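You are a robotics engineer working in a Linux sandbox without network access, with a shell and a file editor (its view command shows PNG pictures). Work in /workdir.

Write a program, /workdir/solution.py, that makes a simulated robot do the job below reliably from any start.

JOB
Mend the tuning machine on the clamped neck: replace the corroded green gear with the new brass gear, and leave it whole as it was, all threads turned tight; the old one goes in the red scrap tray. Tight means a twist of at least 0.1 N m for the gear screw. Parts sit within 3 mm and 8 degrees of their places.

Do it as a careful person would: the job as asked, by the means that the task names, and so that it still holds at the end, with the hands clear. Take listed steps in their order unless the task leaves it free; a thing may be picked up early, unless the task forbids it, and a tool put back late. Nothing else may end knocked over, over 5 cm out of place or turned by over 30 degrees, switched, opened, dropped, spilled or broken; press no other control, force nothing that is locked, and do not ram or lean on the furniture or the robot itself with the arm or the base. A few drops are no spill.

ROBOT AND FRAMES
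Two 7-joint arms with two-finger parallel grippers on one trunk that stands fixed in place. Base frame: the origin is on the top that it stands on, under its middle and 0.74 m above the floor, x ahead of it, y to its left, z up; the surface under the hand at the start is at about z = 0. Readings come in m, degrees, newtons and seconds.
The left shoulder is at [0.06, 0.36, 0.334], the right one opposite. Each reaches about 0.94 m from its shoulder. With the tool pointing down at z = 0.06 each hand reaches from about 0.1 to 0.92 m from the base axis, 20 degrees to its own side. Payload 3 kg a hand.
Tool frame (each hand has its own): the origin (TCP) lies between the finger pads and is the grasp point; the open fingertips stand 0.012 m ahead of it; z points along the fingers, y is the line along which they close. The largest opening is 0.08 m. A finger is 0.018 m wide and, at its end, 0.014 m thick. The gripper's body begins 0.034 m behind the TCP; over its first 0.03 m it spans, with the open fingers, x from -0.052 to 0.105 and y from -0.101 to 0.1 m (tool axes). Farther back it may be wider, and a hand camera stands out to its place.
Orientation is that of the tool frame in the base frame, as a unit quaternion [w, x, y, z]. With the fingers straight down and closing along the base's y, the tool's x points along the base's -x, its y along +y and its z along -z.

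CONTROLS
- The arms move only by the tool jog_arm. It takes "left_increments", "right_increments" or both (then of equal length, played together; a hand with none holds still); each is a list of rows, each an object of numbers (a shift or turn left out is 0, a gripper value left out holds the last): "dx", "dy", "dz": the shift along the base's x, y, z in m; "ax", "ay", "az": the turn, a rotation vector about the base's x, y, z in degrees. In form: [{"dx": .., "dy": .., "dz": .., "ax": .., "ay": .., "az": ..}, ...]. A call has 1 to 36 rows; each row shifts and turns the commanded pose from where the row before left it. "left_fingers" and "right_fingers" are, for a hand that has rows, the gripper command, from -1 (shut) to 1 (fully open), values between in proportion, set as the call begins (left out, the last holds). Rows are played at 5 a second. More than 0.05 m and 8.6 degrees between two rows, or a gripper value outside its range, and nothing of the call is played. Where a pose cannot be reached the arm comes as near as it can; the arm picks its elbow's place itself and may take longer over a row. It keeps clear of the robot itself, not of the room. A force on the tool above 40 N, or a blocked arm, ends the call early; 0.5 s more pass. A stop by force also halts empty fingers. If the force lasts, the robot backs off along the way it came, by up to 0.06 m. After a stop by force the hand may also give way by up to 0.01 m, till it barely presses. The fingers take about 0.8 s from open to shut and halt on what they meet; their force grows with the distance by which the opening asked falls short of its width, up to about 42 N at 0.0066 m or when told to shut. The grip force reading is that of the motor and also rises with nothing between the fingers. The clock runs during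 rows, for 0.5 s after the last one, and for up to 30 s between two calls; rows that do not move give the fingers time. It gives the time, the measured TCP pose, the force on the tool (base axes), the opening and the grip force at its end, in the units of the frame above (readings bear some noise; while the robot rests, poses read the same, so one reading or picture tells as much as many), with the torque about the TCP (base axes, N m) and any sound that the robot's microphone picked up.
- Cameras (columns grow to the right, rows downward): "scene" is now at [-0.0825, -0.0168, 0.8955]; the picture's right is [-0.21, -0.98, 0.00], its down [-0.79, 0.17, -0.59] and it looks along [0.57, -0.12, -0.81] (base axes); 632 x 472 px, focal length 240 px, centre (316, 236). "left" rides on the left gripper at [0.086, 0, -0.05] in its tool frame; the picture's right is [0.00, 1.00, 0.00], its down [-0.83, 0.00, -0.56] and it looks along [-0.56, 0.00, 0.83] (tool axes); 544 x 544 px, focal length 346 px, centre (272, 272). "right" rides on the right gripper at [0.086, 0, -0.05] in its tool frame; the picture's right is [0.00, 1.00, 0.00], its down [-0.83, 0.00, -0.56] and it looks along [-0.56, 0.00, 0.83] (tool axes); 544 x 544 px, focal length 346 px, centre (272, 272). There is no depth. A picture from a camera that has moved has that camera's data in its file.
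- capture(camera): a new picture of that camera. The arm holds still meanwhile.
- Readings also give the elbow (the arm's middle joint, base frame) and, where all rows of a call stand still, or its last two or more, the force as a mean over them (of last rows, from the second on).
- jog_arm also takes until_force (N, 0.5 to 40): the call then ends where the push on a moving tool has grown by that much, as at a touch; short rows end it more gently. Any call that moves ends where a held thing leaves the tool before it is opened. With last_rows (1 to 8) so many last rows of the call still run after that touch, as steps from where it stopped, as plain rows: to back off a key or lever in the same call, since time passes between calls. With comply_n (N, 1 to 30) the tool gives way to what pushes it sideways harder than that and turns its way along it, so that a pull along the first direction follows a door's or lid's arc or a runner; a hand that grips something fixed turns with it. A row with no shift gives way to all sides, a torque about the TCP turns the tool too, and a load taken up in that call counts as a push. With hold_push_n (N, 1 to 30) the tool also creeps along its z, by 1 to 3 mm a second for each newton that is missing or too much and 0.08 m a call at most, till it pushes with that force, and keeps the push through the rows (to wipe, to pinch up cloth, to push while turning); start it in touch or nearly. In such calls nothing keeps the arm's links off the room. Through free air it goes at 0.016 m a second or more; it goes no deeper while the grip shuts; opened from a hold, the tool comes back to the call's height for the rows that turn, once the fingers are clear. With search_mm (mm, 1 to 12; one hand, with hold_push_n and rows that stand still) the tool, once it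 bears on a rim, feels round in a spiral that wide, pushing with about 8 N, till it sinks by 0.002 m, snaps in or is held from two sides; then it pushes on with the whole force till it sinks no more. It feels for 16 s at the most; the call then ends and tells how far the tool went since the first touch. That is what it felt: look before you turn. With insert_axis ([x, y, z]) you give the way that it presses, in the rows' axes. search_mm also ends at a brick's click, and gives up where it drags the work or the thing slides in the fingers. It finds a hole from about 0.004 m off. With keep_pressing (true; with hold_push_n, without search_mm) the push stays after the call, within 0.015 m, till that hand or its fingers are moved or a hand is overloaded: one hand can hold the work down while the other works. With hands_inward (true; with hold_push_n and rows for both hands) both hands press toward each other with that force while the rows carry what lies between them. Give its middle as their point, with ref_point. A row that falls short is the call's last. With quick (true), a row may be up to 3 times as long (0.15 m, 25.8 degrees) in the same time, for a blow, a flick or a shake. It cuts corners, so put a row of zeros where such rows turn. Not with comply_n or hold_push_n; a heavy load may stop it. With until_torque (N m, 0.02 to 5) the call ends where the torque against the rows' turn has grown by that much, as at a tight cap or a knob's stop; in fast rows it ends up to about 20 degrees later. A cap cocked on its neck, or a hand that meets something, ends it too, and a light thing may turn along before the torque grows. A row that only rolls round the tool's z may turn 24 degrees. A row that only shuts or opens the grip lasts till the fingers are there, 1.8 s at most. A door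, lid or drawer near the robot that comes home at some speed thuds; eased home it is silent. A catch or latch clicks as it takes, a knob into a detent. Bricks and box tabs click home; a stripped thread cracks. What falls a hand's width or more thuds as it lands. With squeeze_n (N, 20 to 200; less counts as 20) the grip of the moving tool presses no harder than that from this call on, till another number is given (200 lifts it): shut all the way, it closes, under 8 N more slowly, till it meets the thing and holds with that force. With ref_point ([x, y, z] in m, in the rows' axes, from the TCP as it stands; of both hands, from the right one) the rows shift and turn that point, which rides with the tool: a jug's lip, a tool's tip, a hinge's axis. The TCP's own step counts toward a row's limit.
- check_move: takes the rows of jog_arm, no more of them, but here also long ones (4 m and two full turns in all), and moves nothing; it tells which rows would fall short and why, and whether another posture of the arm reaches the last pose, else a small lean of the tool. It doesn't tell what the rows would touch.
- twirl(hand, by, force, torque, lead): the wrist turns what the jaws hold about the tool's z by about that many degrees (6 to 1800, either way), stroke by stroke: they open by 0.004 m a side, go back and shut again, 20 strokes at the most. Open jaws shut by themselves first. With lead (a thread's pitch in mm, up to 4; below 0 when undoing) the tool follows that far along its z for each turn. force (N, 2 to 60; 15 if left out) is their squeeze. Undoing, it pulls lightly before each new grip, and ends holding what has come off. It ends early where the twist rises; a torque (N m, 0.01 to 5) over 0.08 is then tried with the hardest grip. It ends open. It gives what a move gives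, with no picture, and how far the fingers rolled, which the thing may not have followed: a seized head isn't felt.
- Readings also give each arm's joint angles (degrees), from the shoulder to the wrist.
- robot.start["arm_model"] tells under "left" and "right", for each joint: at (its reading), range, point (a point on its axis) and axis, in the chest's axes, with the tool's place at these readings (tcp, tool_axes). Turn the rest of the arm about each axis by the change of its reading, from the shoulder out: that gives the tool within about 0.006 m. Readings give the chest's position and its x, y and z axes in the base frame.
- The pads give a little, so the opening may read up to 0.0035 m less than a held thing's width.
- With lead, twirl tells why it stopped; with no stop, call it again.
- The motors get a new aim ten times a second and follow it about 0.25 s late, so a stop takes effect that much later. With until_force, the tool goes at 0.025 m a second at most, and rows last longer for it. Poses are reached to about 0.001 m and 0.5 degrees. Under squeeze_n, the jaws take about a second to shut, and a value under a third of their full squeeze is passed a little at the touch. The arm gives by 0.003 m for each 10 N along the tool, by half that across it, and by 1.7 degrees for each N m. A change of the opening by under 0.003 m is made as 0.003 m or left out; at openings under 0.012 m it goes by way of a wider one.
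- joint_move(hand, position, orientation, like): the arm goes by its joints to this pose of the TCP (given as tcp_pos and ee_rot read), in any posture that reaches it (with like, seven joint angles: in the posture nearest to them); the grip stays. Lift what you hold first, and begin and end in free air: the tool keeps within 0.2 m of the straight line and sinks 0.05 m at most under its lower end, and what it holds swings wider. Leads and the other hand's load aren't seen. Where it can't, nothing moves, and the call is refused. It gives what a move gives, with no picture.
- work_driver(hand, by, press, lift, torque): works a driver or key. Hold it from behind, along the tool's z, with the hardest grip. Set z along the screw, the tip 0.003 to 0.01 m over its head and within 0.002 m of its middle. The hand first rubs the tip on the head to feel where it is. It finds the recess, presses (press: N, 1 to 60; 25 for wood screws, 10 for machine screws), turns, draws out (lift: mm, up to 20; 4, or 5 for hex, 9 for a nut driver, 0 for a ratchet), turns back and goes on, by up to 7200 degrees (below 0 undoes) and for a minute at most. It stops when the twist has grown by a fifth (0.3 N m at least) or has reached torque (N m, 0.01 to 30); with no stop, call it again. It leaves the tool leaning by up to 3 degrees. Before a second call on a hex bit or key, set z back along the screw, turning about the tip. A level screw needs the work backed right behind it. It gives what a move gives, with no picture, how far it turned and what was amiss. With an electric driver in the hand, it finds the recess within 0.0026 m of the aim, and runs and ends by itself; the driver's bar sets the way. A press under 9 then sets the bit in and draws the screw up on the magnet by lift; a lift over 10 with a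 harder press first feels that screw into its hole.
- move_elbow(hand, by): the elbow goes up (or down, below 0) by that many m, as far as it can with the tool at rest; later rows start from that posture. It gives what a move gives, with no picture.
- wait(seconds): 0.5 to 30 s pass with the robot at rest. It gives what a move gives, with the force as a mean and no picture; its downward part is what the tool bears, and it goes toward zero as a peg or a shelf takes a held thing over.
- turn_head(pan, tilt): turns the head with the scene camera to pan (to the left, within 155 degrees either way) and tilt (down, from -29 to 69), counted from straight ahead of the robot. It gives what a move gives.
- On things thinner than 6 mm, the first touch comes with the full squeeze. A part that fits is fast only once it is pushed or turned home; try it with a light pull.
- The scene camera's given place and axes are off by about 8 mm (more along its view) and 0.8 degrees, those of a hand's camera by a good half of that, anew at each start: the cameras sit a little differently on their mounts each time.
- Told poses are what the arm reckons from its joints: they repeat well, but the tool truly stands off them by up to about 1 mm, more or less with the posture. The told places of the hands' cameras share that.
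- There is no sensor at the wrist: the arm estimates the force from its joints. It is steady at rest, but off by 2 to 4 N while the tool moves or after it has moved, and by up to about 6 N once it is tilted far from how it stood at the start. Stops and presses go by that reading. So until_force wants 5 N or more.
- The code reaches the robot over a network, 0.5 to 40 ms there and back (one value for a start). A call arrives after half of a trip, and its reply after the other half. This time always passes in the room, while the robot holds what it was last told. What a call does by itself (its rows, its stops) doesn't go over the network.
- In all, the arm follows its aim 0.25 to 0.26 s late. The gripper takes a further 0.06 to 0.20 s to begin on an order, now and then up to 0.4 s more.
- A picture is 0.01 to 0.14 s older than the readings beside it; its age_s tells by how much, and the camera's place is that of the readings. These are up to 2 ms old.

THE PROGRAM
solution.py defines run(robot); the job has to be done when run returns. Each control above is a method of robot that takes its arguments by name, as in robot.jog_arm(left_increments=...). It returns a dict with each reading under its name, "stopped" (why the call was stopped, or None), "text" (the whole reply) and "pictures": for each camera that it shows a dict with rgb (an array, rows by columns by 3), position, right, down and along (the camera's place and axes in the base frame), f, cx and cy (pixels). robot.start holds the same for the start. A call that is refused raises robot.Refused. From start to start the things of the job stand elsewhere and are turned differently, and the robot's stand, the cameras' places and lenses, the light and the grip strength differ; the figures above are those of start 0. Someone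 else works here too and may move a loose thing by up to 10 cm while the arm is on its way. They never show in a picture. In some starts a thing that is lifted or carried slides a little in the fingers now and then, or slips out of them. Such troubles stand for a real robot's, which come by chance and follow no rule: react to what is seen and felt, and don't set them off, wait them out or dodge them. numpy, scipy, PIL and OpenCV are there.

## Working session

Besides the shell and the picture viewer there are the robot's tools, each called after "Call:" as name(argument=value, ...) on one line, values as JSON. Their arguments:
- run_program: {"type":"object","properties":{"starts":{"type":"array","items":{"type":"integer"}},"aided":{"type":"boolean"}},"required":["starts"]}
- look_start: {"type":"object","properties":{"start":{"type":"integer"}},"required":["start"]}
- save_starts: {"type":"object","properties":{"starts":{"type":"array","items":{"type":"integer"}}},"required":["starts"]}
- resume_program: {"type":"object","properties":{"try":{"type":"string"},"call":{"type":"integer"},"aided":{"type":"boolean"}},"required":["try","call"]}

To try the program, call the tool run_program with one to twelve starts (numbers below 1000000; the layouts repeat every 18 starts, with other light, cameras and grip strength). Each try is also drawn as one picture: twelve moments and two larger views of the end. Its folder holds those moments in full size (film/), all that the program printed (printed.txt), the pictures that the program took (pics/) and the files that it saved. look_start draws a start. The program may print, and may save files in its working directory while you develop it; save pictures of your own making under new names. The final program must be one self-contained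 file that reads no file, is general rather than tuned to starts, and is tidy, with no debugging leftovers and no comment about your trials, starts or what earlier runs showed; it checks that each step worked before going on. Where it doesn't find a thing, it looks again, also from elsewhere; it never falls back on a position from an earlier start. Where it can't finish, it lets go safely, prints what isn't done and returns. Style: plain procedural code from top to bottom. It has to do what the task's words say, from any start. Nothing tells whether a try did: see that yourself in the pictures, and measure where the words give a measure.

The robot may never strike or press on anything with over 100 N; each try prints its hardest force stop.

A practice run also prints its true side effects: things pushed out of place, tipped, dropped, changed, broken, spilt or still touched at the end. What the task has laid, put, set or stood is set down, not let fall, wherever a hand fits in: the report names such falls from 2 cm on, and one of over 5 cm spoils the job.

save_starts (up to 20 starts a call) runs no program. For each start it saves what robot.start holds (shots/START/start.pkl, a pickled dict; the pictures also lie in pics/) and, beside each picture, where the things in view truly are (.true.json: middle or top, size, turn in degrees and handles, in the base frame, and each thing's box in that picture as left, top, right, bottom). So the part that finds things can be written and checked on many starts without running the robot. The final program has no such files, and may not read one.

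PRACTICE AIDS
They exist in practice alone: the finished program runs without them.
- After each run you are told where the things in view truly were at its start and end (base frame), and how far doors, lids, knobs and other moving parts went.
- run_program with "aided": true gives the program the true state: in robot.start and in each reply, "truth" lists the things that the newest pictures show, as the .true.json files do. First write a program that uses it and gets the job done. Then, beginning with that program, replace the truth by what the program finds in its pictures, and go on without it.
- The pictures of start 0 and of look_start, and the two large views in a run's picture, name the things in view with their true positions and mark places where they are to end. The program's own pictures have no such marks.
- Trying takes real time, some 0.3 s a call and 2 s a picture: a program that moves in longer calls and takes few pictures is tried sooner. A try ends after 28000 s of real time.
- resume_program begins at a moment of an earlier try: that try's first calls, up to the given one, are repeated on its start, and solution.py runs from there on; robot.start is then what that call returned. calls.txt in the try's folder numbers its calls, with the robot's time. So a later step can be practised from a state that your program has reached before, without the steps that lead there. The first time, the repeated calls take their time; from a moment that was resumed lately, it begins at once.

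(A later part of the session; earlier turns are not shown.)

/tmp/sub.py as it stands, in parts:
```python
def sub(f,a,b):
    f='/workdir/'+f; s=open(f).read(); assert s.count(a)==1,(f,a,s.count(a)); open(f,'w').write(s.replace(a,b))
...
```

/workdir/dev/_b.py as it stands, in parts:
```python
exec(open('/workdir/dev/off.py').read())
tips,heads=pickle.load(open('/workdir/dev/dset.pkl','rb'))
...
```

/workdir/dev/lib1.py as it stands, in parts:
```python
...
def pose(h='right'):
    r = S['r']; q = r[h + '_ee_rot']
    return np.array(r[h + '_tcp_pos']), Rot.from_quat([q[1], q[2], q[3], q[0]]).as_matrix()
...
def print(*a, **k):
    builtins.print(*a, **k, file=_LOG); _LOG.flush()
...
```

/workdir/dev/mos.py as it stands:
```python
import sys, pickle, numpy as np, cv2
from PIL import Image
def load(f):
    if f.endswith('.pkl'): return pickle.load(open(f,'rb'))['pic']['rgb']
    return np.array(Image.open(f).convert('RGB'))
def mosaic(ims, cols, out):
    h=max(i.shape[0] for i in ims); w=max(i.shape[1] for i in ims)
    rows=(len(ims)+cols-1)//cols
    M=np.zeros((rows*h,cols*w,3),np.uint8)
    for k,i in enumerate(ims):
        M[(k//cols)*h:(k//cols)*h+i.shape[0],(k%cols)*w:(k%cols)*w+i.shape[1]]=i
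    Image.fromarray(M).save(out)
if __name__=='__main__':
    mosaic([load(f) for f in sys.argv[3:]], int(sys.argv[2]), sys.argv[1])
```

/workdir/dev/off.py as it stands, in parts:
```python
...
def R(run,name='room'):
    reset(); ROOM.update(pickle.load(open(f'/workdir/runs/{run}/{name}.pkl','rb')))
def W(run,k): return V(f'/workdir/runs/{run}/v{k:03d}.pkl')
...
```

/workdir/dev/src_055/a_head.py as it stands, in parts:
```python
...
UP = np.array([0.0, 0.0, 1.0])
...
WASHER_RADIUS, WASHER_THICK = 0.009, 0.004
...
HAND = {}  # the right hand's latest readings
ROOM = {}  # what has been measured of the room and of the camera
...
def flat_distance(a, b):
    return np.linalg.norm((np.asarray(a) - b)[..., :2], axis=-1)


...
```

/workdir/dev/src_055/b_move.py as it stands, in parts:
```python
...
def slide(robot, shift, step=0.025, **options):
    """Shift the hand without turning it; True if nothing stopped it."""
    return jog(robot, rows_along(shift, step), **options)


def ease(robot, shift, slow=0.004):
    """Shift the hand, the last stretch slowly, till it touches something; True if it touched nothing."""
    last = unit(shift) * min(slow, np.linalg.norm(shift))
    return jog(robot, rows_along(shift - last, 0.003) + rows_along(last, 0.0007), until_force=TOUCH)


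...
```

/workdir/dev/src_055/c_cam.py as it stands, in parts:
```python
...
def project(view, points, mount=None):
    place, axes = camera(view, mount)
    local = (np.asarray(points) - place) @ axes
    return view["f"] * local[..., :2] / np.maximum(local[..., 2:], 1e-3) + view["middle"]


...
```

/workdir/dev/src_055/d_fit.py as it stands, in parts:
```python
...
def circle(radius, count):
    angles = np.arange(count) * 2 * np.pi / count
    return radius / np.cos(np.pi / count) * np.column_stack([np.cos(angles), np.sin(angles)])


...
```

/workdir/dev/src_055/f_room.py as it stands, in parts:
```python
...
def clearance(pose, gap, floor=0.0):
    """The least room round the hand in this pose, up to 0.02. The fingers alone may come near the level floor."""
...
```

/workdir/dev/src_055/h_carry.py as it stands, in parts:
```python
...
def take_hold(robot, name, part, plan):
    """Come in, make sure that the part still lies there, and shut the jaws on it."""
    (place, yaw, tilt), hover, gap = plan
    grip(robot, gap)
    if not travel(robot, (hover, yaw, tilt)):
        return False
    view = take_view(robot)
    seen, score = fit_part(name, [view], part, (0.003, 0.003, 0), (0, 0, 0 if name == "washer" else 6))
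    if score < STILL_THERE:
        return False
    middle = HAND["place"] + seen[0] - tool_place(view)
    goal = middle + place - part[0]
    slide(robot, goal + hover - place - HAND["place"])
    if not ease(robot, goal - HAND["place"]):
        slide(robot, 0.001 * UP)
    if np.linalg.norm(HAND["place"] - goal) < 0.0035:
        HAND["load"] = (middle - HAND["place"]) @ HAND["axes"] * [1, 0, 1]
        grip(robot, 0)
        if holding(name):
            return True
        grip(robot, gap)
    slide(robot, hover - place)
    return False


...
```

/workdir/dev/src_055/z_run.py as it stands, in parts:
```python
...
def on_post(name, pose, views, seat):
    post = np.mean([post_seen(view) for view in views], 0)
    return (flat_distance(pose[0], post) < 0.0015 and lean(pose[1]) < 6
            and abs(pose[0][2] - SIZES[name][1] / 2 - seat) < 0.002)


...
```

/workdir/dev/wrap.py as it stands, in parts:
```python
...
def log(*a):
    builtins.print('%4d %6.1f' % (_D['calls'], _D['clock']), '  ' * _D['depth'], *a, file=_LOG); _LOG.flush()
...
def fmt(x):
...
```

```bash
cd /workdir; dev/S 056; for d in runs/056_start*; do echo "${d##*/} $(grep -hE "to yaw|idle_twist" $d/log.txt | grep -v "tw  \[[-0-9 ]\{3,8\}\] " | cut -c12-150 | sed 's/   */ /g; s/sd.*//; s/to yaw//; s/\[ /[/; s/tw //; s/= idle_twist  *->/I/' | tr '\n' '|')"; done; grep -B4 -A3 "passed its limit" runs/056_start151/log.txt | cut -c1-220; dev/L 054_start142 | awk '$1>=318 && $1<=375'
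```

```text
== 143 GRIP34.8 ts2 drv1 (0.0 0.8 66.0) 1.0 0;(0.0 0.8 72.0) -166.0 0;(0.0 0.8 71.0) 91.0 0;
== 144 GRIP34.1 ts2 drv1 (-0.4 0.9 66.0) 88.0 0;(-0.4 0.9 72.0) -164.0 0;(-0.4 0.9 71.0) 94.0 0;
 100 113.0 ELBOW [0.302, -0.42, 0.5449] [-26.7, 38.2, 42.2, 116.3, -39.4, 40.4, -154.2] [(-0.5 0.4 86.7), -54.92, 0.2074]
== 145 GRIP23.1 ts2 drv1 (0.2 0.5 66.0) -2.0 0;(0.2 -0.5 72.0) -155.0 0;(0.2 0.5 71.0) 75.0 0;
== 146 GRIP24.9 ts2 drv1 (-0.6 -0.6 66.0) 178.0 0;(-0.6 0.4 72.0) -170.0 0;(-0.6 -0.6 71.0) 70.0 0;
== 147 GRIP41.7 ts2 drv1 (-0.9 -0.0 66.0) -90.0 0;(0.1 -0.0 72.0) -152.0 0;(-0.9 -0.0 71.0) 98.0 0;
== 148 GRIP39.1 ts2 drv1 (-0.9 -0.5 66.0) -179.0 0;(0.1 0.5 72.0) 169.0 0;(-0.9 -0.5 71.0) 73.0 0;
== 149 GRIP28.8 ts2 drv1 (0.1 0.5 66.0) -2.0 0;(0.1 -0.5 72.0) -170.0 0;(0.1 0.5 71.0) 84.0 0;
== 151 GRIP22.7 ts2 drv1 (0.3 -0.1 66.0) 91.0 0;(0.3 -0.1 72.0) 169.0 0;(0.3 -0.1 71.0) 73.0 0;
 305 392.4 STOP row 1 the force on the tool passed its limit at 40 N (the readings are from after the stop); the commanded pose is now the m
== 152 GRIP29.7 ts3 drv1 (0.7 0.7 66.0) 178.0 0;(1.7 0.7 72.0) -169.0 0;(0.7 0.7 71.0) 90.0 0;
 456 597.7 STOP row 11 the held thing left the tool (-173.5 -46.3 242.8) [-0.1, 1.4, 1.0] 0.0
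== 154 GRIP22.6 ts2 drv1 (0.9 -0.2 66.0) 0.0 0;(0.9 0.8 72.0) 90.0 0;(0.9 -0.2 71.0) -29.0 0;
== 156 GRIP45.2 ts2 drv1 (-0.8 0.2 66.0) -91.0 0;(-0.8 0.2 72.0) -164.0 0;(-0.8 0.2 71.0) 82.0 0;
== 158 GRIP21.0 ts2 drv1 (-1.1 0.2 66.0) -91.0 0;(-0.1 0.2 72.0) -166.0 0;(-1.1 0.2 71.0) 70.0 0;
056_start143  I 0.05583|  85 [6 5 24 40] | I 0.1458|
056_start144  I -0.0975|  87 [-9 -7 13 20] | I -0.1242|
056_start145  I -0.0275|  69 [-7 1 0 10 21 25] | I -0.0725|
056_start146  I -0.03583|  63 [-4 5 3 19 18 26] | I 1.156e-18|
056_start147  I -0.0575|  91 [-7 -5 15 26] | I -0.045|
056_start148  I -1.446e-18|  67 [2 3 5 8 16 34] | I 0.08083|
056_start149  I -0.165| I -0.02583|  -12 [-15 -14 -11 -13 -19 -16 -15 17 32] | I -0.1183|
056_start151  I -0.02917|  67 [3 -3 -5 5 16 31] | I -0.04833|
056_start152 
056_start154  I -0.1042|  55 [-10 -5 0 10 1 15 22] | I -0.04417|
056_start156  I -0.1267|  93 [0 -1 4 22] | I 0.004167|  -14 [4 5 0 -1 -2 4 -2 15 39] | I -0.07917|
056_start158  I 0.1|  63 [20 13 17 26 33 39] | I 0.1467|
 296  378.2    = on_post washer [(-132.1 -80.4 2.0), h0.0 l0.0] [v59, v60, v61] 0.07 -> False
 297  378.2    = plan_grasp  washer [(-132.1 -80.4 2.0), h0.0 l0.0] -> [[(-132.1 -80.4 12.7), 79.6, 0], (-132.1 -80.4 47.7), 0.027]
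 297  378.2    > pick_up  washer [(-132.1 -80.4 2.0), h0.0 l0.0] [[(-132.1 -80.4 12.7), 79.6, 0], (-132.1 -80.4 47.7), 0.027]
 302  386.6        = fit_part washer [v62] [(-132.1 -80.4 2.0), h0.0 l0.0] [0.003, 0.003, 0] [0, 0, 0] -> [[(-131.3 -78.7 2.0), h0.0 l0.0], 0.504]
 305  392.4        STOP stopped in row 1 (right hand): the force on the tool passed its limit at 40 N (the readings are from after the stop); the commanded pose is now the me (-131.0 -78.3 12.4) [-1.5, -0.7, 1.1] 0.0222
 306  393.6      = take_hold  washer [(-132.1 -80.4 2.0), h0.0 l0.0] [[(-132.1 -80.4 12.7), 79.6, 0], (-132.1 -80.4 47.7), 0.027] -> True
 307  395.9    < pick_up  -> True
 307  395.9    > put_on_post  washer 0.07
 326  396.1  < locate  -> [[(0.3 -1.4 72.0), h0.0 l0.0], [v66, v67, v68]]
 326  396.1  TRUE thick gear washer (-0.4 -0.4 72.0) -160.0 0
 326  396.1  TRUE gear screw (-0.4 0.6 75.0) 156.0 0
 327  396.1  = plan_grasp  washer [(0.3 -1.4 72.0), h0.0 l0.0] -> [[(0.3 -1.4 82.7), 59.5, 0], (0.3 -1.4 117.7), 0.027]
 335  409.8  STOP row 4 TOUCH t (1.0 -1.0 86.4) [-1.2, 0.0, -0.4] 0.0163
 335  409.8  < pick_up  -> True
 336  410.6  STOP row 1 the held thing left the tool (0.7 -0.9 107.3) [0.1, -1.3, 3.1] 0.0
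 346  421.6  < locate  -> [[(0.1 -0.8 72.0), h0.0 l0.0], [v70, v71, v72]]
 346  421.6  TRUE thick gear washer (-0.4 -0.4 72.0) -157.0 0
 346  421.6  TRUE gear screw (-0.4 0.6 75.0) 159.0 0
 346  421.6  < put_back_screw  -> None
 346  421.6  > run_screw_home 
 346  421.6  > turn_screw  0.004 7 True
```

```bash
cd /workdir; cat > dev/_a.py <<'E'
import glob,re,numpy as np
w=lambda a,p:(a+p/2)%p-p/2
rows=[]
for f in sorted(glob.glob('/workdir/runs/05[346]_start*/log.txt')):
    L=open(f).read()
    if '> tighten_screw' not in L: continue
    a,b=L.split('> tighten_screw'); a0,a1=a.split('> run_screw_home')
    g=float(re.search(r'GRIP (\S+)',L)[1])
    S=lambda s,n:[float(x) for x in re.findall(r'TRUE %s \([^)]*\) (\S+)'%n,s)]
    rows.append((g,f.split('/')[-2],S(a0,'gear screw')[-1],S(a1,'gear screw')[-1],S(b,'gear screw')[-1],w(S(b,'new brass gear')[-1],90),'FB' if 'turn_screw' in b else ''))
for r in sorted(rows): print(r[0],r[1][4:],'placed',r[2],'finger',r[3],'end',r[4],'gear',r[5],'d',w(r[3]-r[4],360),r[6])
E
python dev/_a.py
```

```text
20.6 start168 placed 118.0 finger 96.0 end 27.0 gear -6.0 d 69.0 
21.0 start158 placed 131.0 finger 108.0 end 70.0 gear -1.0 d 38.0 
22.1 start78 placed 135.0 finger 114.0 end 44.0 gear -3.0 d 70.0 
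22.2 start130 placed 125.0 finger 100.0 end 71.0 gear 0.0 d 29.0 
22.6 start154 placed 25.0 finger 3.0 end -29.0 gear 0.0 d 32.0 
22.7 start151 placed 115.0 finger 87.0 end 73.0 gear 1.0 d 14.0 
23.1 start145 placed 143.0 finger 117.0 end 75.0 gear -2.0 d 42.0 
24.2 start114 placed 134.0 finger 107.0 end 107.0 gear 2.0 d 0.0 
24.2 start114 placed 149.0 finger 120.0 end 94.0 gear 0.0 d 26.0 
24.9 start146 placed 150.0 finger 124.0 end 70.0 gear -2.0 d 54.0 
25.6 start137 placed 146.0 finger 120.0 end 70.0 gear -2.0 d 50.0 
28.8 start139 placed 47.0 finger 14.0 end -8.0 gear 0.0 d 22.0 
28.8 start149 placed 161.0 finger 132.0 end 84.0 gear -2.0 d 48.0 
29.2 start150 placed 145.0 finger 109.0 end 76.0 gear -1.0 d 33.0 
29.7 start152 placed 146.0 finger 110.0 end 90.0 gear -2.0 d 20.0 FB
30.9 start104 placed 143.0 finger 105.0 end 95.0 gear 2.0 d 10.0 
31.1 start101 placed 147.0 finger 115.0 end 101.0 gear 1.0 d 14.0 
32.7 start110 placed 139.0 finger 104.0 end 76.0 gear -1.0 d 28.0 
33.0 start106 placed 150.0 finger 114.0 end 93.0 gear 0.0 d 21.0 
33.2 start110 placed 154.0 finger -21.0 end 101.0 gear -2.0 d -122.0 FB
34.1 start144 placed 156.0 finger 120.0 end 94.0 gear -2.0 d 26.0 
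34.8 start143 placed 149.0 finger 107.0 end 91.0 gear 1.0 d 16.0 
35.9 start142 placed 159.0 finger 117.0 end 95.0 gear 0.0 d 22.0 
36.0 start102 placed 168.0 finger 127.0 end 111.0 gear 2.0 d 16.0 
36.2 start115 placed 147.0 finger 110.0 end 89.0 gear 0.0 d 21.0 
38.4 start132 placed -164.0 finger 152.0 end 148.0 gear 2.0 d 4.0 
39.1 start148 placed 131.0 finger 92.0 end 73.0 gear 1.0 d 19.0 
39.5 start108 placed 122.0 finger 76.0 end 56.0 gear 1.0 d 20.0 
41.2 start141 placed 134.0 finger 87.0 end 62.0 gear 0.0 d 25.0 
41.5 start135 placed 155.0 finger 110.0 end 79.0 gear 0.0 d 31.0 
41.7 start147 placed 164.0 finger 117.0 end 98.0 gear 0.0 d 19.0 
42.2 start112 placed 155.0 finger 110.0 end 89.0 gear 1.0 d 21.0 
42.9 start99 placed 143.0 finger 93.0 end 75.0 gear 0.0 d 18.0 
44.9 start97 placed 139.0 finger 88.0 end 68.0 gear 1.0 d 20.0 
45.2 start156 placed 154.0 finger 108.0 end 82.0 gear -1.0 d 26.0 
```

```bash
cd /workdir; cat > dev/_e.py <<'E'
import sys; sys.path.insert(0,'/workdir/dev')
from sub import *
sub('src/h_carry.py','''    if not ease(robot, goal - HAND["place"]):
        slide(robot, 0.001 * UP)
''','''    low = part[0][2] < 0.75 * WASHER_THICK  # no room for an error in height, so the fingertips feel for the table
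    if not ease(robot, goal - HAND["place"]) or low and not ease(robot, -0.005 * UP):
        slide(robot, 0.001 * UP)
''')
sub('src/z_run.py','flat_distance(pose[0], post) < 0.0015','flat_distance(pose[0], post) < 0.0022')
E
python dev/_e.py; cat > dev/s6.py <<'E'

def grip(robot, gap, f=grip):
    r = f(robot, gap)
    if gap == 0 and HAND['place'][2] < 0.02: log('SHUT', fmt(HAND['place']), HAND['gap'], _D['last']['right_force'])
    return r
E
dev/build.sh dev/full.py dev/s6.py
```

```text
1627 solution.py
```

Call:
run_program(starts=[151,99,132,153,155,157,159,160,161,162,163,164], aided=true)

```text
start 151: the program ran to its end; ended at 720 s after 600 calls; force stops 0; side effects: none; picture: runs/057_start151/film.png
truly, at the start (base frame, m): new brass gear middle [0.428, 0.011, 0.004], turned 40.0 degrees; corroded green gear middle [0.629, -0.055, 0.066], turned 180.0 degrees; tray top [0.55, -0.005, 0.004], turned 96.0 degrees; leaflet middle [0.388, -0.391, 0.133], turned -179.0 degrees; green cross screwdriver middle [0.294, -0.146, 0.082], turned -180.0 degrees; red scrap tray middle [0.55, -0.005, 0.011], turned 96.0 degrees
truly, at the end (base frame, m): corroded green gear middle [0.54, 0.006, 0.008], turned 96.0 degrees; tray top [0.55, -0.005, 0.004], turned 96.0 degrees; green cross screwdriver middle [0.293, -0.145, 0.082], turned -179.0 degrees; leaflet middle [0.388, -0.391, 0.133], turned -179.0 degrees; red scrap tray middle [0.55, -0.005, 0.011], turned 96.0 degrees
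The new gear is on, its screw is tight and the old gear lies in the tray.

start 99: the program ran to its end; ended at 689 s after 565 calls; force stops 0; side effects: none; picture: runs/057_start99/film.png
truly, at the start (base frame, m): new brass gear middle [0.538, 0.01, 0.004], turned 160.0 degrees; thick gear washer middle [0.629, -0.055, 0.072], turned 180.0 degrees; gear screw middle [0.629, -0.055, 0.071], turned -180.0 degrees; corroded green gear middle [0.629, -0.055, 0.066], turned 180.0 degrees; tray top [0.442, -0.009, 0.004], turned -57.0 degrees; leaflet middle [0.389, -0.344, 0.133], turned -178.0 degrees; red scrap tray middle [0.442, -0.009, 0.011], turned -57.0 degrees; green cross screwdriver middle [0.294, -0.146, 0.082], turned -180.0 degrees
truly, at the end (base frame, m): corroded green gear middle [0.443, -0.009, 0.008], turned 90.0 degrees; tray top [0.442, -0.009, 0.004], turned -57.0 degrees; green cross screwdriver middle [0.293, -0.146, 0.082], turned -180.0 degrees; leaflet middle [0.389, -0.344, 0.133], turned -178.0 degrees; red scrap tray middle [0.442, -0.009, 0.011], turned -57.0 degrees
The new gear is on, its screw is tight and the old gear lies in the tray.

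start 132: the program ran to its end; ended at 984 s after 863 calls; force stops 0; side effects: none; picture: runs/057_start132/film.png
truly, at the start (base frame, m): new brass gear middle [0.505, -0.35, 0.004], turned -76.0 degrees; thick gear washer middle [0.579, -0.255, 0.072], turned 180.0 degrees; gear screw middle [0.579, -0.255, 0.071], turned 180.0 degrees; corroded green gear middle [0.579, -0.255, 0.066], turned 180.0 degrees; tray top [0.502, -0.21, 0.004], turned -56.0 degrees; leaflet middle [0.348, -0.589, 0.133], turned 174.0 degrees; green cross screwdriver middle [0.244, -0.346, 0.082], turned 180.0 degrees; red scrap tray middle [0.502, -0.21, 0.011], turned -56.0 degrees
truly, at the end (base frame, m): thick gear washer middle [0.579, -0.255, 0.072], turned -166.0 degrees; gear screw middle [0.579, -0.255, 0.071], turned 88.0 degrees; corroded green gear middle [0.485, -0.206, 0.008], turned 90.0 degrees; tray top [0.502, -0.21, 0.004], turned -56.0 degrees; green cross screwdriver middle [0.244, -0.345, 0.082], turned 180.0 degrees; leaflet middle [0.348, -0.589, 0.133], turned 174.0 degrees; red scrap tray middle [0.502, -0.21, 0.011], turned -56.0 degrees
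The new gear is on, its screw is tight and the old gear lies in the tray.

start 153: the program ran to its end; ended at 389 s after 312 calls; force stops 0; side effects: none; picture: runs/057_start153/film.png
truly, at the start (base frame, m): new brass gear middle [0.538, 0.01, 0.004], turned 160.0 degrees; thick gear washer middle [0.629, -0.055, 0.072], turned 180.0 degrees; gear screw middle [0.629, -0.055, 0.071], turned -180.0 degrees; corroded green gear middle [0.629, -0.055, 0.066], turned 180.0 degrees; tray top [0.442, -0.009, 0.004], turned -57.0 degrees; leaflet middle [0.389, -0.344, 0.133], turned -178.0 degrees; green cross screwdriver middle [0.294, -0.146, 0.082], turned -180.0 degrees; red scrap tray middle [0.442, -0.009, 0.011], turned -57.0 degrees
truly, at the end (base frame, m): new brass gear middle [0.518, -0.069, 0.004], turned 151.0 degrees; thick gear washer middle [0.499, -0.115, 0.002], turned 178.0 degrees; gear screw middle [0.5, -0.115, 0.007], turned 129.0 degrees; corroded green gear middle [0.442, -0.01, 0.008], turned 150.0 degrees; tray top [0.442, -0.009, 0.004], turned -57.0 degrees; green cross screwdriver middle [0.293, -0.144, 0.082], turned -179.0 degrees; leaflet middle [0.389, -0.344, 0.133], turned -178.0 degrees; red scrap tray middle [0.442, -0.009, 0.011], turned -57.0 degrees
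Stopped, since the hand cannot get at the new gear. Not done: fit the new gear, put back the washer and screw, run the screw home, tighten the screw and put the driver back.

start 155: the program ran to its end; ended at 622 s after 503 calls; force stops 0; side effects: none; picture: runs/057_start155/film.png
truly, at the start (base frame, m): new brass gear middle [0.512, -0.115, 0.004], turned 18.0 degrees; thick gear washer middle [0.629, -0.055, 0.072], turned 180.0 degrees; gear screw middle [0.629, -0.055, 0.071], turned -180.0 degrees; corroded green gear middle [0.629, -0.055, 0.066], turned 180.0 degrees; tray top [0.419, 0.024, 0.004], turned 69.0 degrees; leaflet middle [0.399, -0.345, 0.133], turned -178.0 degrees; green cross screwdriver middle [0.294, -0.146, 0.082], turned -180.0 degrees; red scrap tray middle [0.419, 0.024, 0.011], turned 69.0 degrees
truly, at the end (base frame, m): new brass gear middle [0.629, -0.055, 0.066], turned 89.0 degrees; thick gear washer middle [0.629, -0.055, 0.072], turned -157.0 degrees; gear screw middle [0.629, -0.055, 0.071], turned 96.0 degrees; corroded green gear middle [0.42, 0.024, 0.008], turned 105.0 degrees; tray top [0.419, 0.024, 0.004], turned 69.0 degrees; green cross screwdriver middle [0.294, -0.146, 0.082], turned 180.0 degrees; leaflet middle [0.399, -0.345, 0.133], turned -178.0 degrees; red scrap tray middle [0.419, 0.024, 0.011], turned 69.0 degrees
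The new gear is on, its screw is tight and the old gear lies in the tray.

start 157: the program ran to its end; ended at 674 s after 552 calls; force stops 0; side effects: none; picture: runs/057_start157/film.png
truly, at the start (base frame, m): new brass gear middle [0.525, -0.06, 0.004], turned -15.0 degrees; thick gear washer middle [0.629, -0.105, 0.072], turned 180.0 degrees; gear screw middle [0.629, -0.105, 0.071], turned -180.0 degrees; corroded green gear middle [0.629, -0.105, 0.066], turned 180.0 degrees; tray top [0.49, -0.176, 0.004], turned -92.0 degrees; leaflet middle [0.404, -0.384, 0.133], turned -178.0 degrees; green cross screwdriver middle [0.294, -0.196, 0.082], turned -180.0 degrees; red scrap tray middle [0.49, -0.176, 0.011], turned -92.0 degrees
truly, at the end (base frame, m): new brass gear middle [0.629, -0.105, 0.066], turned 89.0 degrees; thick gear washer middle [0.629, -0.106, 0.072], turned 90.0 degrees; gear screw middle [0.629, -0.105, 0.071], turned -6.0 degrees; corroded green gear middle [0.49, -0.175, 0.008], turned 120.0 degrees; tray top [0.49, -0.176, 0.004], turned -92.0 degrees; green cross screwdriver middle [0.293, -0.196, 0.082], turned 180.0 degrees; leaflet middle [0.404, -0.384, 0.133], turned -178.0 degrees; red scrap tray middle [0.49, -0.176, 0.011], turned -92.0 degrees
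The new gear is on, its screw is tight and the old gear lies in the tray.

start 159: the program ran to its end; ended at 674 s after 553 calls; force stops 0; side effects: none; picture: runs/057_start159/film.png
truly, at the start (base frame, m): new brass gear middle [0.509, -0.03, 0.004], turned -175.0 degrees; thick gear washer middle [0.629, -0.105, 0.072], turned 180.0 degrees; gear screw middle [0.629, -0.105, 0.071], turned 180.0 degrees; corroded green gear middle [0.629, -0.105, 0.066], turned 180.0 degrees; tray top [0.362, -0.08, 0.004], turned 180.0 degrees; leaflet middle [0.406, -0.404, 0.133], turned 172.0 degrees; green cross screwdriver middle [0.294, -0.196, 0.082], turned 180.0 degrees; red scrap tray middle [0.362, -0.08, 0.011], turned 180.0 degrees
truly, at the end (base frame, m): corroded green gear middle [0.363, -0.081, 0.008], turned -180.0 degrees; tray top [0.362, -0.08, 0.004], turned 180.0 degrees; green cross screwdriver middle [0.293, -0.196, 0.082], turned 179.0 degrees; leaflet middle [0.406, -0.404, 0.133], turned 172.0 degrees; red scrap tray middle [0.362, -0.08, 0.011], turned 180.0 degrees
The new gear is on, its screw is tight and the old gear lies in the tray.

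start 160: the program ran to its end; ended at 648 s after 532 calls; force stops 0; side effects: none; picture: runs/057_start160/film.png
truly, at the start (base frame, m): new brass gear middle [0.486, -0.031, 0.004], turned 24.0 degrees; thick gear washer middle [0.629, -0.105, 0.072], turned 180.0 degrees; gear screw middle [0.629, -0.105, 0.071], turned -180.0 degrees; corroded green gear middle [0.629, -0.105, 0.066], turned 180.0 degrees; tray top [0.362, -0.08, 0.004], turned 180.0 degrees; leaflet middle [0.405, -0.367, 0.133], turned 173.0 degrees; green cross screwdriver middle [0.294, -0.196, 0.082], turned -180.0 degrees; red scrap tray middle [0.362, -0.08, 0.011], turned 180.0 degrees
truly, at the end (base frame, m): new brass gear middle [0.629, -0.105, 0.066], turned 0.0 degrees; thick gear washer middle [0.629, -0.105, 0.072], turned 175.0 degrees; gear screw middle [0.629, -0.105, 0.071], turned 64.0 degrees; corroded green gear middle [0.363, -0.079, 0.008], turned 180.0 degrees; tray top [0.362, -0.08, 0.004], turned -180.0 degrees; green cross screwdriver middle [0.293, -0.197, 0.082], turned -179.0 degrees; leaflet middle [0.405, -0.367, 0.133], turned 173.0 degrees; red scrap tray middle [0.362, -0.08, 0.011], turned -180.0 degrees
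The new gear is on, its screw is tight and the old gear lies in the tray.

start 161: the program ran to its end; ended at 641 s after 524 calls; force stops 0; side effects: none; picture: runs/057_start161/film.png
truly, at the start (base frame, m): new brass gear middle [0.422, -0.13, 0.004], turned 55.0 degrees; thick gear washer middle [0.629, -0.105, 0.072], turned 180.0 degrees; gear screw middle [0.629, -0.105, 0.071], turned 180.0 degrees; corroded green gear middle [0.629, -0.105, 0.066], turned 180.0 degrees; tray top [0.523, -0.031, 0.004], turned -70.0 degrees; leaflet middle [0.405, -0.405, 0.133], turned 173.0 degrees; green cross screwdriver middle [0.294, -0.196, 0.082], turned 180.0 degrees; red scrap tray middle [0.523, -0.031, 0.011], turned -70.0 degrees
truly, at the end (base frame, m): new brass gear middle [0.629, -0.105, 0.066], turned 90.0 degrees; thick gear washer middle [0.629, -0.105, 0.072], turned -168.0 degrees; gear screw middle [0.629, -0.105, 0.071], turned 92.0 degrees; corroded green gear middle [0.517, -0.018, 0.008], turned 90.0 degrees; tray top [0.523, -0.031, 0.004], turned -70.0 degrees; green cross screwdriver middle [0.293, -0.196, 0.082], turned 180.0 degrees; leaflet middle [0.405, -0.405, 0.133], turned 173.0 degrees; red scrap tray middle [0.523, -0.031, 0.011], turned -70.0 degrees
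The new gear is on, its screw is tight and the old gear lies in the tray.

start 162: the program ran to its end; ended at 676 s after 556 calls; force stops 1, the hardest at 40 N; side effects: none; picture: runs/057_start162/film.png
truly, at the start (base frame, m): new brass gear middle [0.551, -0.192, 0.004], turned -3.0 degrees; thick gear washer middle [0.629, -0.205, 0.072], turned 180.0 degrees; gear screw middle [0.629, -0.205, 0.071], turned -180.0 degrees; corroded green gear middle [0.629, -0.205, 0.066], turned 180.0 degrees; tray top [0.401, -0.208, 0.004], turned -172.0 degrees; green cross screwdriver middle [0.294, -0.296, 0.082], turned -180.0 degrees; leaflet middle [0.409, -0.5, 0.133], turned -173.0 degrees; red scrap tray middle [0.401, -0.208, 0.011], turned -172.0 degrees
truly, at the end (base frame, m): new brass gear middle [0.629, -0.205, 0.066], turned 92.0 degrees; thick gear washer middle [0.629, -0.206, 0.072], turned 169.0 degrees; gear screw middle [0.629, -0.205, 0.071], turned 70.0 degrees; corroded green gear middle [0.401, -0.209, 0.008], turned 171.0 degrees; tray top [0.401, -0.208, 0.004], turned -172.0 degrees; green cross screwdriver middle [0.296, -0.296, 0.082], turned 180.0 degrees; leaflet middle [0.409, -0.5, 0.133], turned -173.0 degrees; red scrap tray middle [0.401, -0.208, 0.011], turned -172.0 degrees
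The new gear is on, its screw is tight and the old gear lies in the tray.

start 163: the program ran to its end; ended at 633 s after 509 calls; force stops 0; side effects: none; picture: runs/057_start163/film.png
truly, at the start (base frame, m): new brass gear middle [0.37, -0.051, 0.004], turned 5.0 degrees; thick gear washer middle [0.629, -0.105, 0.072], turned 180.0 degrees; gear screw middle [0.629, -0.105, 0.071], turned -180.0 degrees; corroded green gear middle [0.629, -0.105, 0.066], turned 180.0 degrees; tray top [0.453, -0.189, 0.004], turned -41.0 degrees; leaflet middle [0.396, -0.395, 0.133], turned 177.0 degrees; red scrap tray middle [0.453, -0.189, 0.011], turned -41.0 degrees; green cross screwdriver middle [0.294, -0.196, 0.082], turned -180.0 degrees
truly, at the end (base frame, m): corroded green gear middle [0.454, -0.189, 0.008], turned 105.0 degrees; tray top [0.453, -0.189, 0.004], turned -41.0 degrees; green cross screwdriver middle [0.294, -0.195, 0.082], turned -179.0 degrees; leaflet middle [0.396, -0.395, 0.133], turned 177.0 degrees; red scrap tray middle [0.453, -0.189, 0.011], turned -41.0 degrees
The new gear is on, its screw is tight and the old gear lies in the tray.

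start 164: the program ran to its end; ended at 666 s after 520 calls; force stops 0; side effects: none; picture: runs/057_start164/film.png
truly, at the start (base frame, m): new brass gear middle [0.412, -0.12, 0.004], turned -79.0 degrees; thick gear washer middle [0.629, -0.105, 0.072], turned 180.0 degrees; gear screw middle [0.629, -0.105, 0.071], turned -180.0 degrees; corroded green gear middle [0.629, -0.105, 0.066], turned 180.0 degrees; tray top [0.549, -0.138, 0.004], turned 63.0 degrees; leaflet middle [0.396, -0.371, 0.133], turned -178.0 degrees; green cross screwdriver middle [0.294, -0.196, 0.082], turned -180.0 degrees; red scrap tray middle [0.549, -0.138, 0.011], turned 63.0 degrees
truly, at the end (base frame, m): thick gear washer middle [0.63, -0.105, 0.072], turned -162.0 degrees; gear screw middle [0.629, -0.105, 0.071], turned 89.0 degrees; corroded green gear middle [0.544, -0.143, 0.008], turned 106.0 degrees; tray top [0.549, -0.138, 0.004], turned 63.0 degrees; green cross screwdriver middle [0.293, -0.196, 0.082], turned -180.0 degrees; leaflet middle [0.396, -0.371, 0.133], turned -178.0 degrees; red scrap tray middle [0.549, -0.138, 0.011], turned 63.0 degrees
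The new gear is on, its screw is tight and the old gear lies in the tray.
```

```bash
cd /workdir; dev/S 057 | grep -v ELBOW; grep -h SHUT runs/057_*/log.txt | awk '$7<0.02' | cut -c12- | sed 's/   */ /g'; dev/L 057_start153 | awk '$1>=235' | head -40;  grep -B5 -A2 "passed its limit" runs/057_start162/log.txt | sed 's/(the readings.*measured one//; s/the force on the tool changed.*measured one/TOUCH/' | cut -c1-200; grep -hE "to yaw|idle_twist|drive_screw" runs/057_start132/log.txt | cut -c1-130
```

```text
== 99 GRIP43.2 ts2 drv1 (1.2 -0.0 66.0) -90.0 0;(2.2 -0.0 72.0) -166.0 0;(1.2 -0.0 71.0) 75.0 0;
 193 241.9 SHORT [(42.9 30.0 136.3), 0, 34.25] [(36.4 28.6 140.7), 0.1096, 34.08]
== 132 GRIP38.9 ts2 drv2 (0.7 -0.2 66.0) -1.0 0;(0.7 -0.2 72.0) -166.0 0;(0.7 -0.2 71.0) 88.0 0;
== 151 GRIP23.8 ts2 drv1 (0.4 -0.2 66.0) 89.0 0;(0.4 -1.2 72.0) 162.0 0;(0.4 -0.2 71.0) 58.0 0;
 195 243.8 SHORT [(42.9 30.0 136.3), 0, 34.25] [(35.9 28.2 140.8), -0.228, 34.08]
== 153 GRIP29.4 ts1 drv0 
 247 303.5 < pick_up -> False
 269 327.9 > rake_out new gear (-111.4 -14.7 4.0)
== 155 GRIP26.6 ts2 drv1 (0.3 0.8 66.0) 89.0 0;(0.3 0.8 72.0) -157.0 0;(0.3 0.8 71.0) 96.0 0;
== 157 GRIP21.7 ts2 drv1 (-1.0 0.2 66.0) 89.0 0;(-1.0 -0.8 72.0) 90.0 0;(-1.0 0.2 71.0) -6.0 0;
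== 159 GRIP39.9 ts2 drv1 (0.5 -0.6 66.0) -91.0 0;(0.5 -1.6 72.0) -170.0 0;(0.5 -0.6 71.0) 68.0 0;
== 160 GRIP40.1 ts2 drv1 (0.1 -0.2 66.0) 0.0 0;(0.1 -0.2 72.0) 175.0 0;(0.1 -0.2 71.0) 64.0 0;
== 161 GRIP26.8 ts2 drv1 (-0.1 0.3 66.0) 90.0 0;(-0.1 0.3 72.0) -168.0 0;(-0.1 0.3 71.0) 92.0 0;
== 162 GRIP26.8 ts2 drv1 (0.2 -1.6 66.0) 92.0 0;(0.2 -2.6 72.0) 169.0 0;(0.2 -1.6 71.0) 70.0 0;
 322 403.6 STOP row 2 the force on the tool passed its limit at 40 N (the readings are from after the stop); the commanded pose is now the m
== 163 GRIP44.9 ts2 drv1 (-1.2 0.3 66.0) 0.0 0;(-1.2 1.3 72.0) -162.0 0;(-1.2 0.3 71.0) 84.0 0;
== 164 GRIP40.7 ts2 drv1 (0.2 0.2 66.0) -180.0 0;(1.2 0.2 72.0) -162.0 0;(0.2 0.2 71.0) 89.0 0;
 SHUT (-149.9 -19.7 13.3) 0.0163 [-0.9, 1.7, -1.0]
 SHUT (-130.4 -78.6 13.1) 0.0168 [-0.1, 0.3, 0.8]
 SHUT (-129.7 22.6 13.2) 0.0167 [1.1, -0.6, -0.1]
 SHUT (-133.3 121.5 13.0) 0.0167 [0.0, 1.2, 1.1]
 SHUT (-129.5 -58.6 12.9) 0.0162 [0.0, -0.9, 0.1]
 SHUT (-129.6 -58.5 12.7) 0.0166 [2.7, 0.0, -0.4]
 SHUT (-130.5 -60.2 13.1) 0.0163 [-1.4, 0.3, 2.1]
 SHUT (-130.3 -79.8 13.2) 0.0167 [-1.1, 0.8, 0.1]
 SHUT (-130.5 18.7 13.0) 0.0162 [0.7, 0.1, 0.3]
 SHUT (-152.0 59.5 13.0) 0.0163 [-0.2, 0.7, 2.2]
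 SHUT (-130.2 -60.8 13.3) 0.016 [0.4, -0.6, -0.4]
 240  290.9  < locate  -> [[(-90.7 64.3 4.0), h-20.6 l0.0], [v46, v47, v48]]
 240  290.9  TRUE new brass gear (-90.9 64.5 4.0) 160.0 0
 240  290.9  = plan_grasp  new gear [(-90.7 64.3 4.0), h-20.6 l0.0] -> None
 241  290.9  = plan_grasp  new gear [(-90.7 64.3 4.0), h-20.6 l0.0] -> [[(-90.7 64.3 16.2), 149.9, 30], (-90.7 64.3 51.2), 0.032]
 247  303.5  < pick_up  -> False
 269  327.9  < locate  -> [[(-111.4 -14.7 4.0), h-29.0 l0.0], [v53, v54, v55]]
 269  327.9  TRUE new brass gear (-110.9 -14.5 4.0) 151.0 0
 269  327.9  = plan_grasp  new gear [(-111.4 -14.7 4.0), h-29.0 l0.0] -> None
 269  327.9  = plan_grasp  new gear [(-111.4 -14.7 4.0), h-29.0 l0.0] -> None
 269  327.9  > rake_out  new gear (-111.4 -14.7 4.0)
 269  327.9  > find_driver 
 279  340.1  < find_driver  -> [(-335.0 -92.3 133.0), h-29.5 l0.0]
 279  340.1  > plan_driver  [(-335.0 -92.3 133.0), h-29.5 l0.0]
 283  340.1  < plan_driver  -> [(-335.0 -92.3 133.0), 0.4641, 10]
 283  340.1  > take_driver  [(-335.0 -92.3 133.0), 0.4641, 10]
 290  356.1  < take_driver  -> True
 290  356.1  = plan_rake  (-111.4 -14.7 6.0) -> None
 290  356.1  > put_back_driver 
 291  358.1  JM [28.7, -30.7, 11.1, 160.9, 13.8, 58.2, 28.9] [28.7, -30.4, 11.1, 161.0, 13.9, 57.8, 28.9]
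 292  358.1  JM done [28.7, -30.4, 11.2, 161.0, 13.9, 57.8, 28.9] [-0.027, -0.389, 0.6481] 0.0247
 296  361.3  TRUE load [  0.4  0.7 -129.6] centre in hand [ -0.8  0.6 -50.9] room (-335.9 -91.5 192.0) yaw -179.0 tilt 1 [0.115, 0.27] gap 0.0247 screw 129.0
 308  379.6  STOP row 20 TOUCH  (-335.5 -91.3 132.5) [-2.0, 0.6, 0.6] 0.0247
 310  386.8  < put_back_driver  -> None
 312  389.4  ELBOW [-0.0649, -0.4091, 0.632] [27.5, -38.6, 9.9, 149.9, 12.1, 76.9, 30.5] [(-335.8 -91.7 241.9), 0.695, 9.984]
 312  389.4  END
 313  389.7      = post_seen v63 -> (0.0 0.0 0.0)
 313  389.7    = on_post washer [(-131.4 -81.1 2.0), h0.0 l0.0] [v61, v62, v63] 0.07 -> False
 314  389.7    = plan_grasp  washer [(-131.4 -81.1 2.0), h0.0 l0.0] -> [[(-131.4 -81.1 12.7), 79.96, 0], (-131.4 -81.1 47.7), 0.027]
 314  389.7    > pick_up  washer [(-131.4 -81.1 2.0), h0.0 l0.0] [[(-131.4 -81.1 12.7), 79.96, 0], (-131.4 -81.1 47.7), 0.027]
 319  397.9        = fit_part washer [v64] [(-131.4 -81.1 2.0), h0.0 l0.0] [0.003, 0.003, 0] [0, 0, 0] -> [[(-130.8 -79.9 2.0), h0.0 l0.0], 0.5912]
 322  403.6        STOP stopped in row 2 (right hand): the force on the tool passed its limit at 40 N (the readings are from after the stop); the commanded pose is now the me (-130.2 -79.8 12.2) [-0.7
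 324  405.4        SHUT (-130.3 -79.8 13.2) 0.0167 [-1.1, 0.8, 0.1]
 324  405.4      = take_hold  washer [(-131.4 -81.1 2.0), h0.0 l0.0] [[(-131.4 -81.1 12.7), 79.96, 0], (-131.4 -81.1 47.7), 0.027] -> True
 441  573.5    > drive_screw 
 455  588.0      = idle_twist  -> -0.1317
 456  588.9      to yaw 140 tw  [-19  -7] sd 0.061 Fz [0 0] z [242.7 242.8]
 485  616.1      to yaw 99 tw  [-17   8  21] sd 0.085 Fz [4 4] z [203.6 203.1]
 499  628.0      = idle_twist  -> 0.0425
 500  629.0      to yaw 98 tw  [1 7] sd 0.061 Fz [-1 -1] z [243.4 243.2]
 560  678.1      to yaw 3 tw  [28 15  5 19 17 16 18 45] sd 0.083 Fz [4 2] z [204.5 203. ]
 574  690.0      = idle_twist  -> 0.2442
 575  691.0      to yaw 2 tw  [20 29] sd 0.067 Fz [-2 -3] z [242.5 242.7]
 609  721.1      to yaw -41 tw  [17 26 19] sd 0.076 Fz [4 4] z [203.9 203.8]
 623  733.0      = idle_twist  -> 0.1583
 623  733.0    < drive_screw  -> False
 624  733.7      to yaw -41 tw  [23  8] sd 0.111 Fz [-3 -2] z [243. 243.]
 666  791.4    > drive_screw 
 680  806.2      = idle_twist  -> -0.2392
 681  807.3      to yaw 141 tw  [-30 -18] sd 0.075 Fz [-1  0] z [243.3 243.4]
 707  833.0      to yaw 105 tw  [-8 -2  5] sd 0.096 Fz [5 5] z [203.9 204. ]
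 721  845.9      = idle_twist  -> -0.06917
 722  847.0      to yaw 104 tw  [-6 -8] sd 0.072 Fz [0 0] z [243.9 244.1]
 763  881.5      to yaw 45 tw  [12  9  9 16 22] sd 0.100 Fz [7 5] z [205.4 204.5]
 777  893.4      = idle_twist  -> 0.1658
 778  894.5      to yaw 44 tw  [11 22] sd 0.058 Fz [-1 -2] z [242.2 241.9]
 817  927.8      to yaw -8 tw  [11 18 34 57] sd 0.075 Fz [5 2] z [204.1 203.2]
 831  939.8      = idle_twist  -> 0.21
 831  939.8    < drive_screw  -> True
 832  940.6      to yaw -8 tw  [26 16] sd 0.066 Fz [-1 -2] z [242.9 243.1]
```

```bash
cd /workdir; export OMP_NUM_THREADS=1 OPENBLAS_NUM_THREADS=1; grep -oh "passed its limit at [0-9]* N" runs/*/log.txt | sort | uniq -c; cat > dev/_a.py <<'E'
exec(open('/workdir/dev/off.py').read())
run='057_start153'; R(run)
obs=dict(ROOM['obstacles']); 
b=ROOM['origin']+[-0.1114,-0.0147,0.0133]
for n,o in obs.items():
    ROOM['obstacles']={n:o}; print(n,len(o),[round(clearance((b,y,0),0.037,0.001)*1e3) for y in (-30,0,30,60,90,150,180)])
t=obs['tall'][:,:3]-ROOM['origin']; near=t[np.linalg.norm(t[:,:2]-[-0.111,-0.015],axis=1)<0.16]; print((near*1e3).round().astype(int).tolist()[:40],len(near))
vs=[W(run,k) for k in (2,3,4,5)]
ims=[]
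for v in vs[:3]+[W(run,53)]:
    im=np.clip(v['rgb'],0,255).astype(np.uint8).copy()
    for p in project(v,near+ROOM['origin']): cv2.circle(im,tuple(np.round(p).astype(int).tolist()),2,(255,0,255),-1)
    ims.append(cv2.resize(im,(450,450)))
cv2.imwrite('/workdir/pics/d153.png',np.hstack(ims)[...,::-1])
E
python dev/_a.py
```

```text
     35 passed its limit at 40 N
      1 passed its limit at 41 N
      2 passed its limit at 45 N
      1 passed its limit at 70 N
machine 5582 [-1, -1, -1, -1, -1, -1, -1]
tall 1975 [20, 20, 20, 20, 20, 20, 20]
tray 360 [19, 1, -4, -4, 4, 19, 1]
washer 65 [6, 6, 20, 20, 20, 6, 6]
old gear 65 [20, 20, 20, 20, 20, 20, 20]
new gear 65 [3, 3, 3, 3, 3, 3, 3]
[] 0
```

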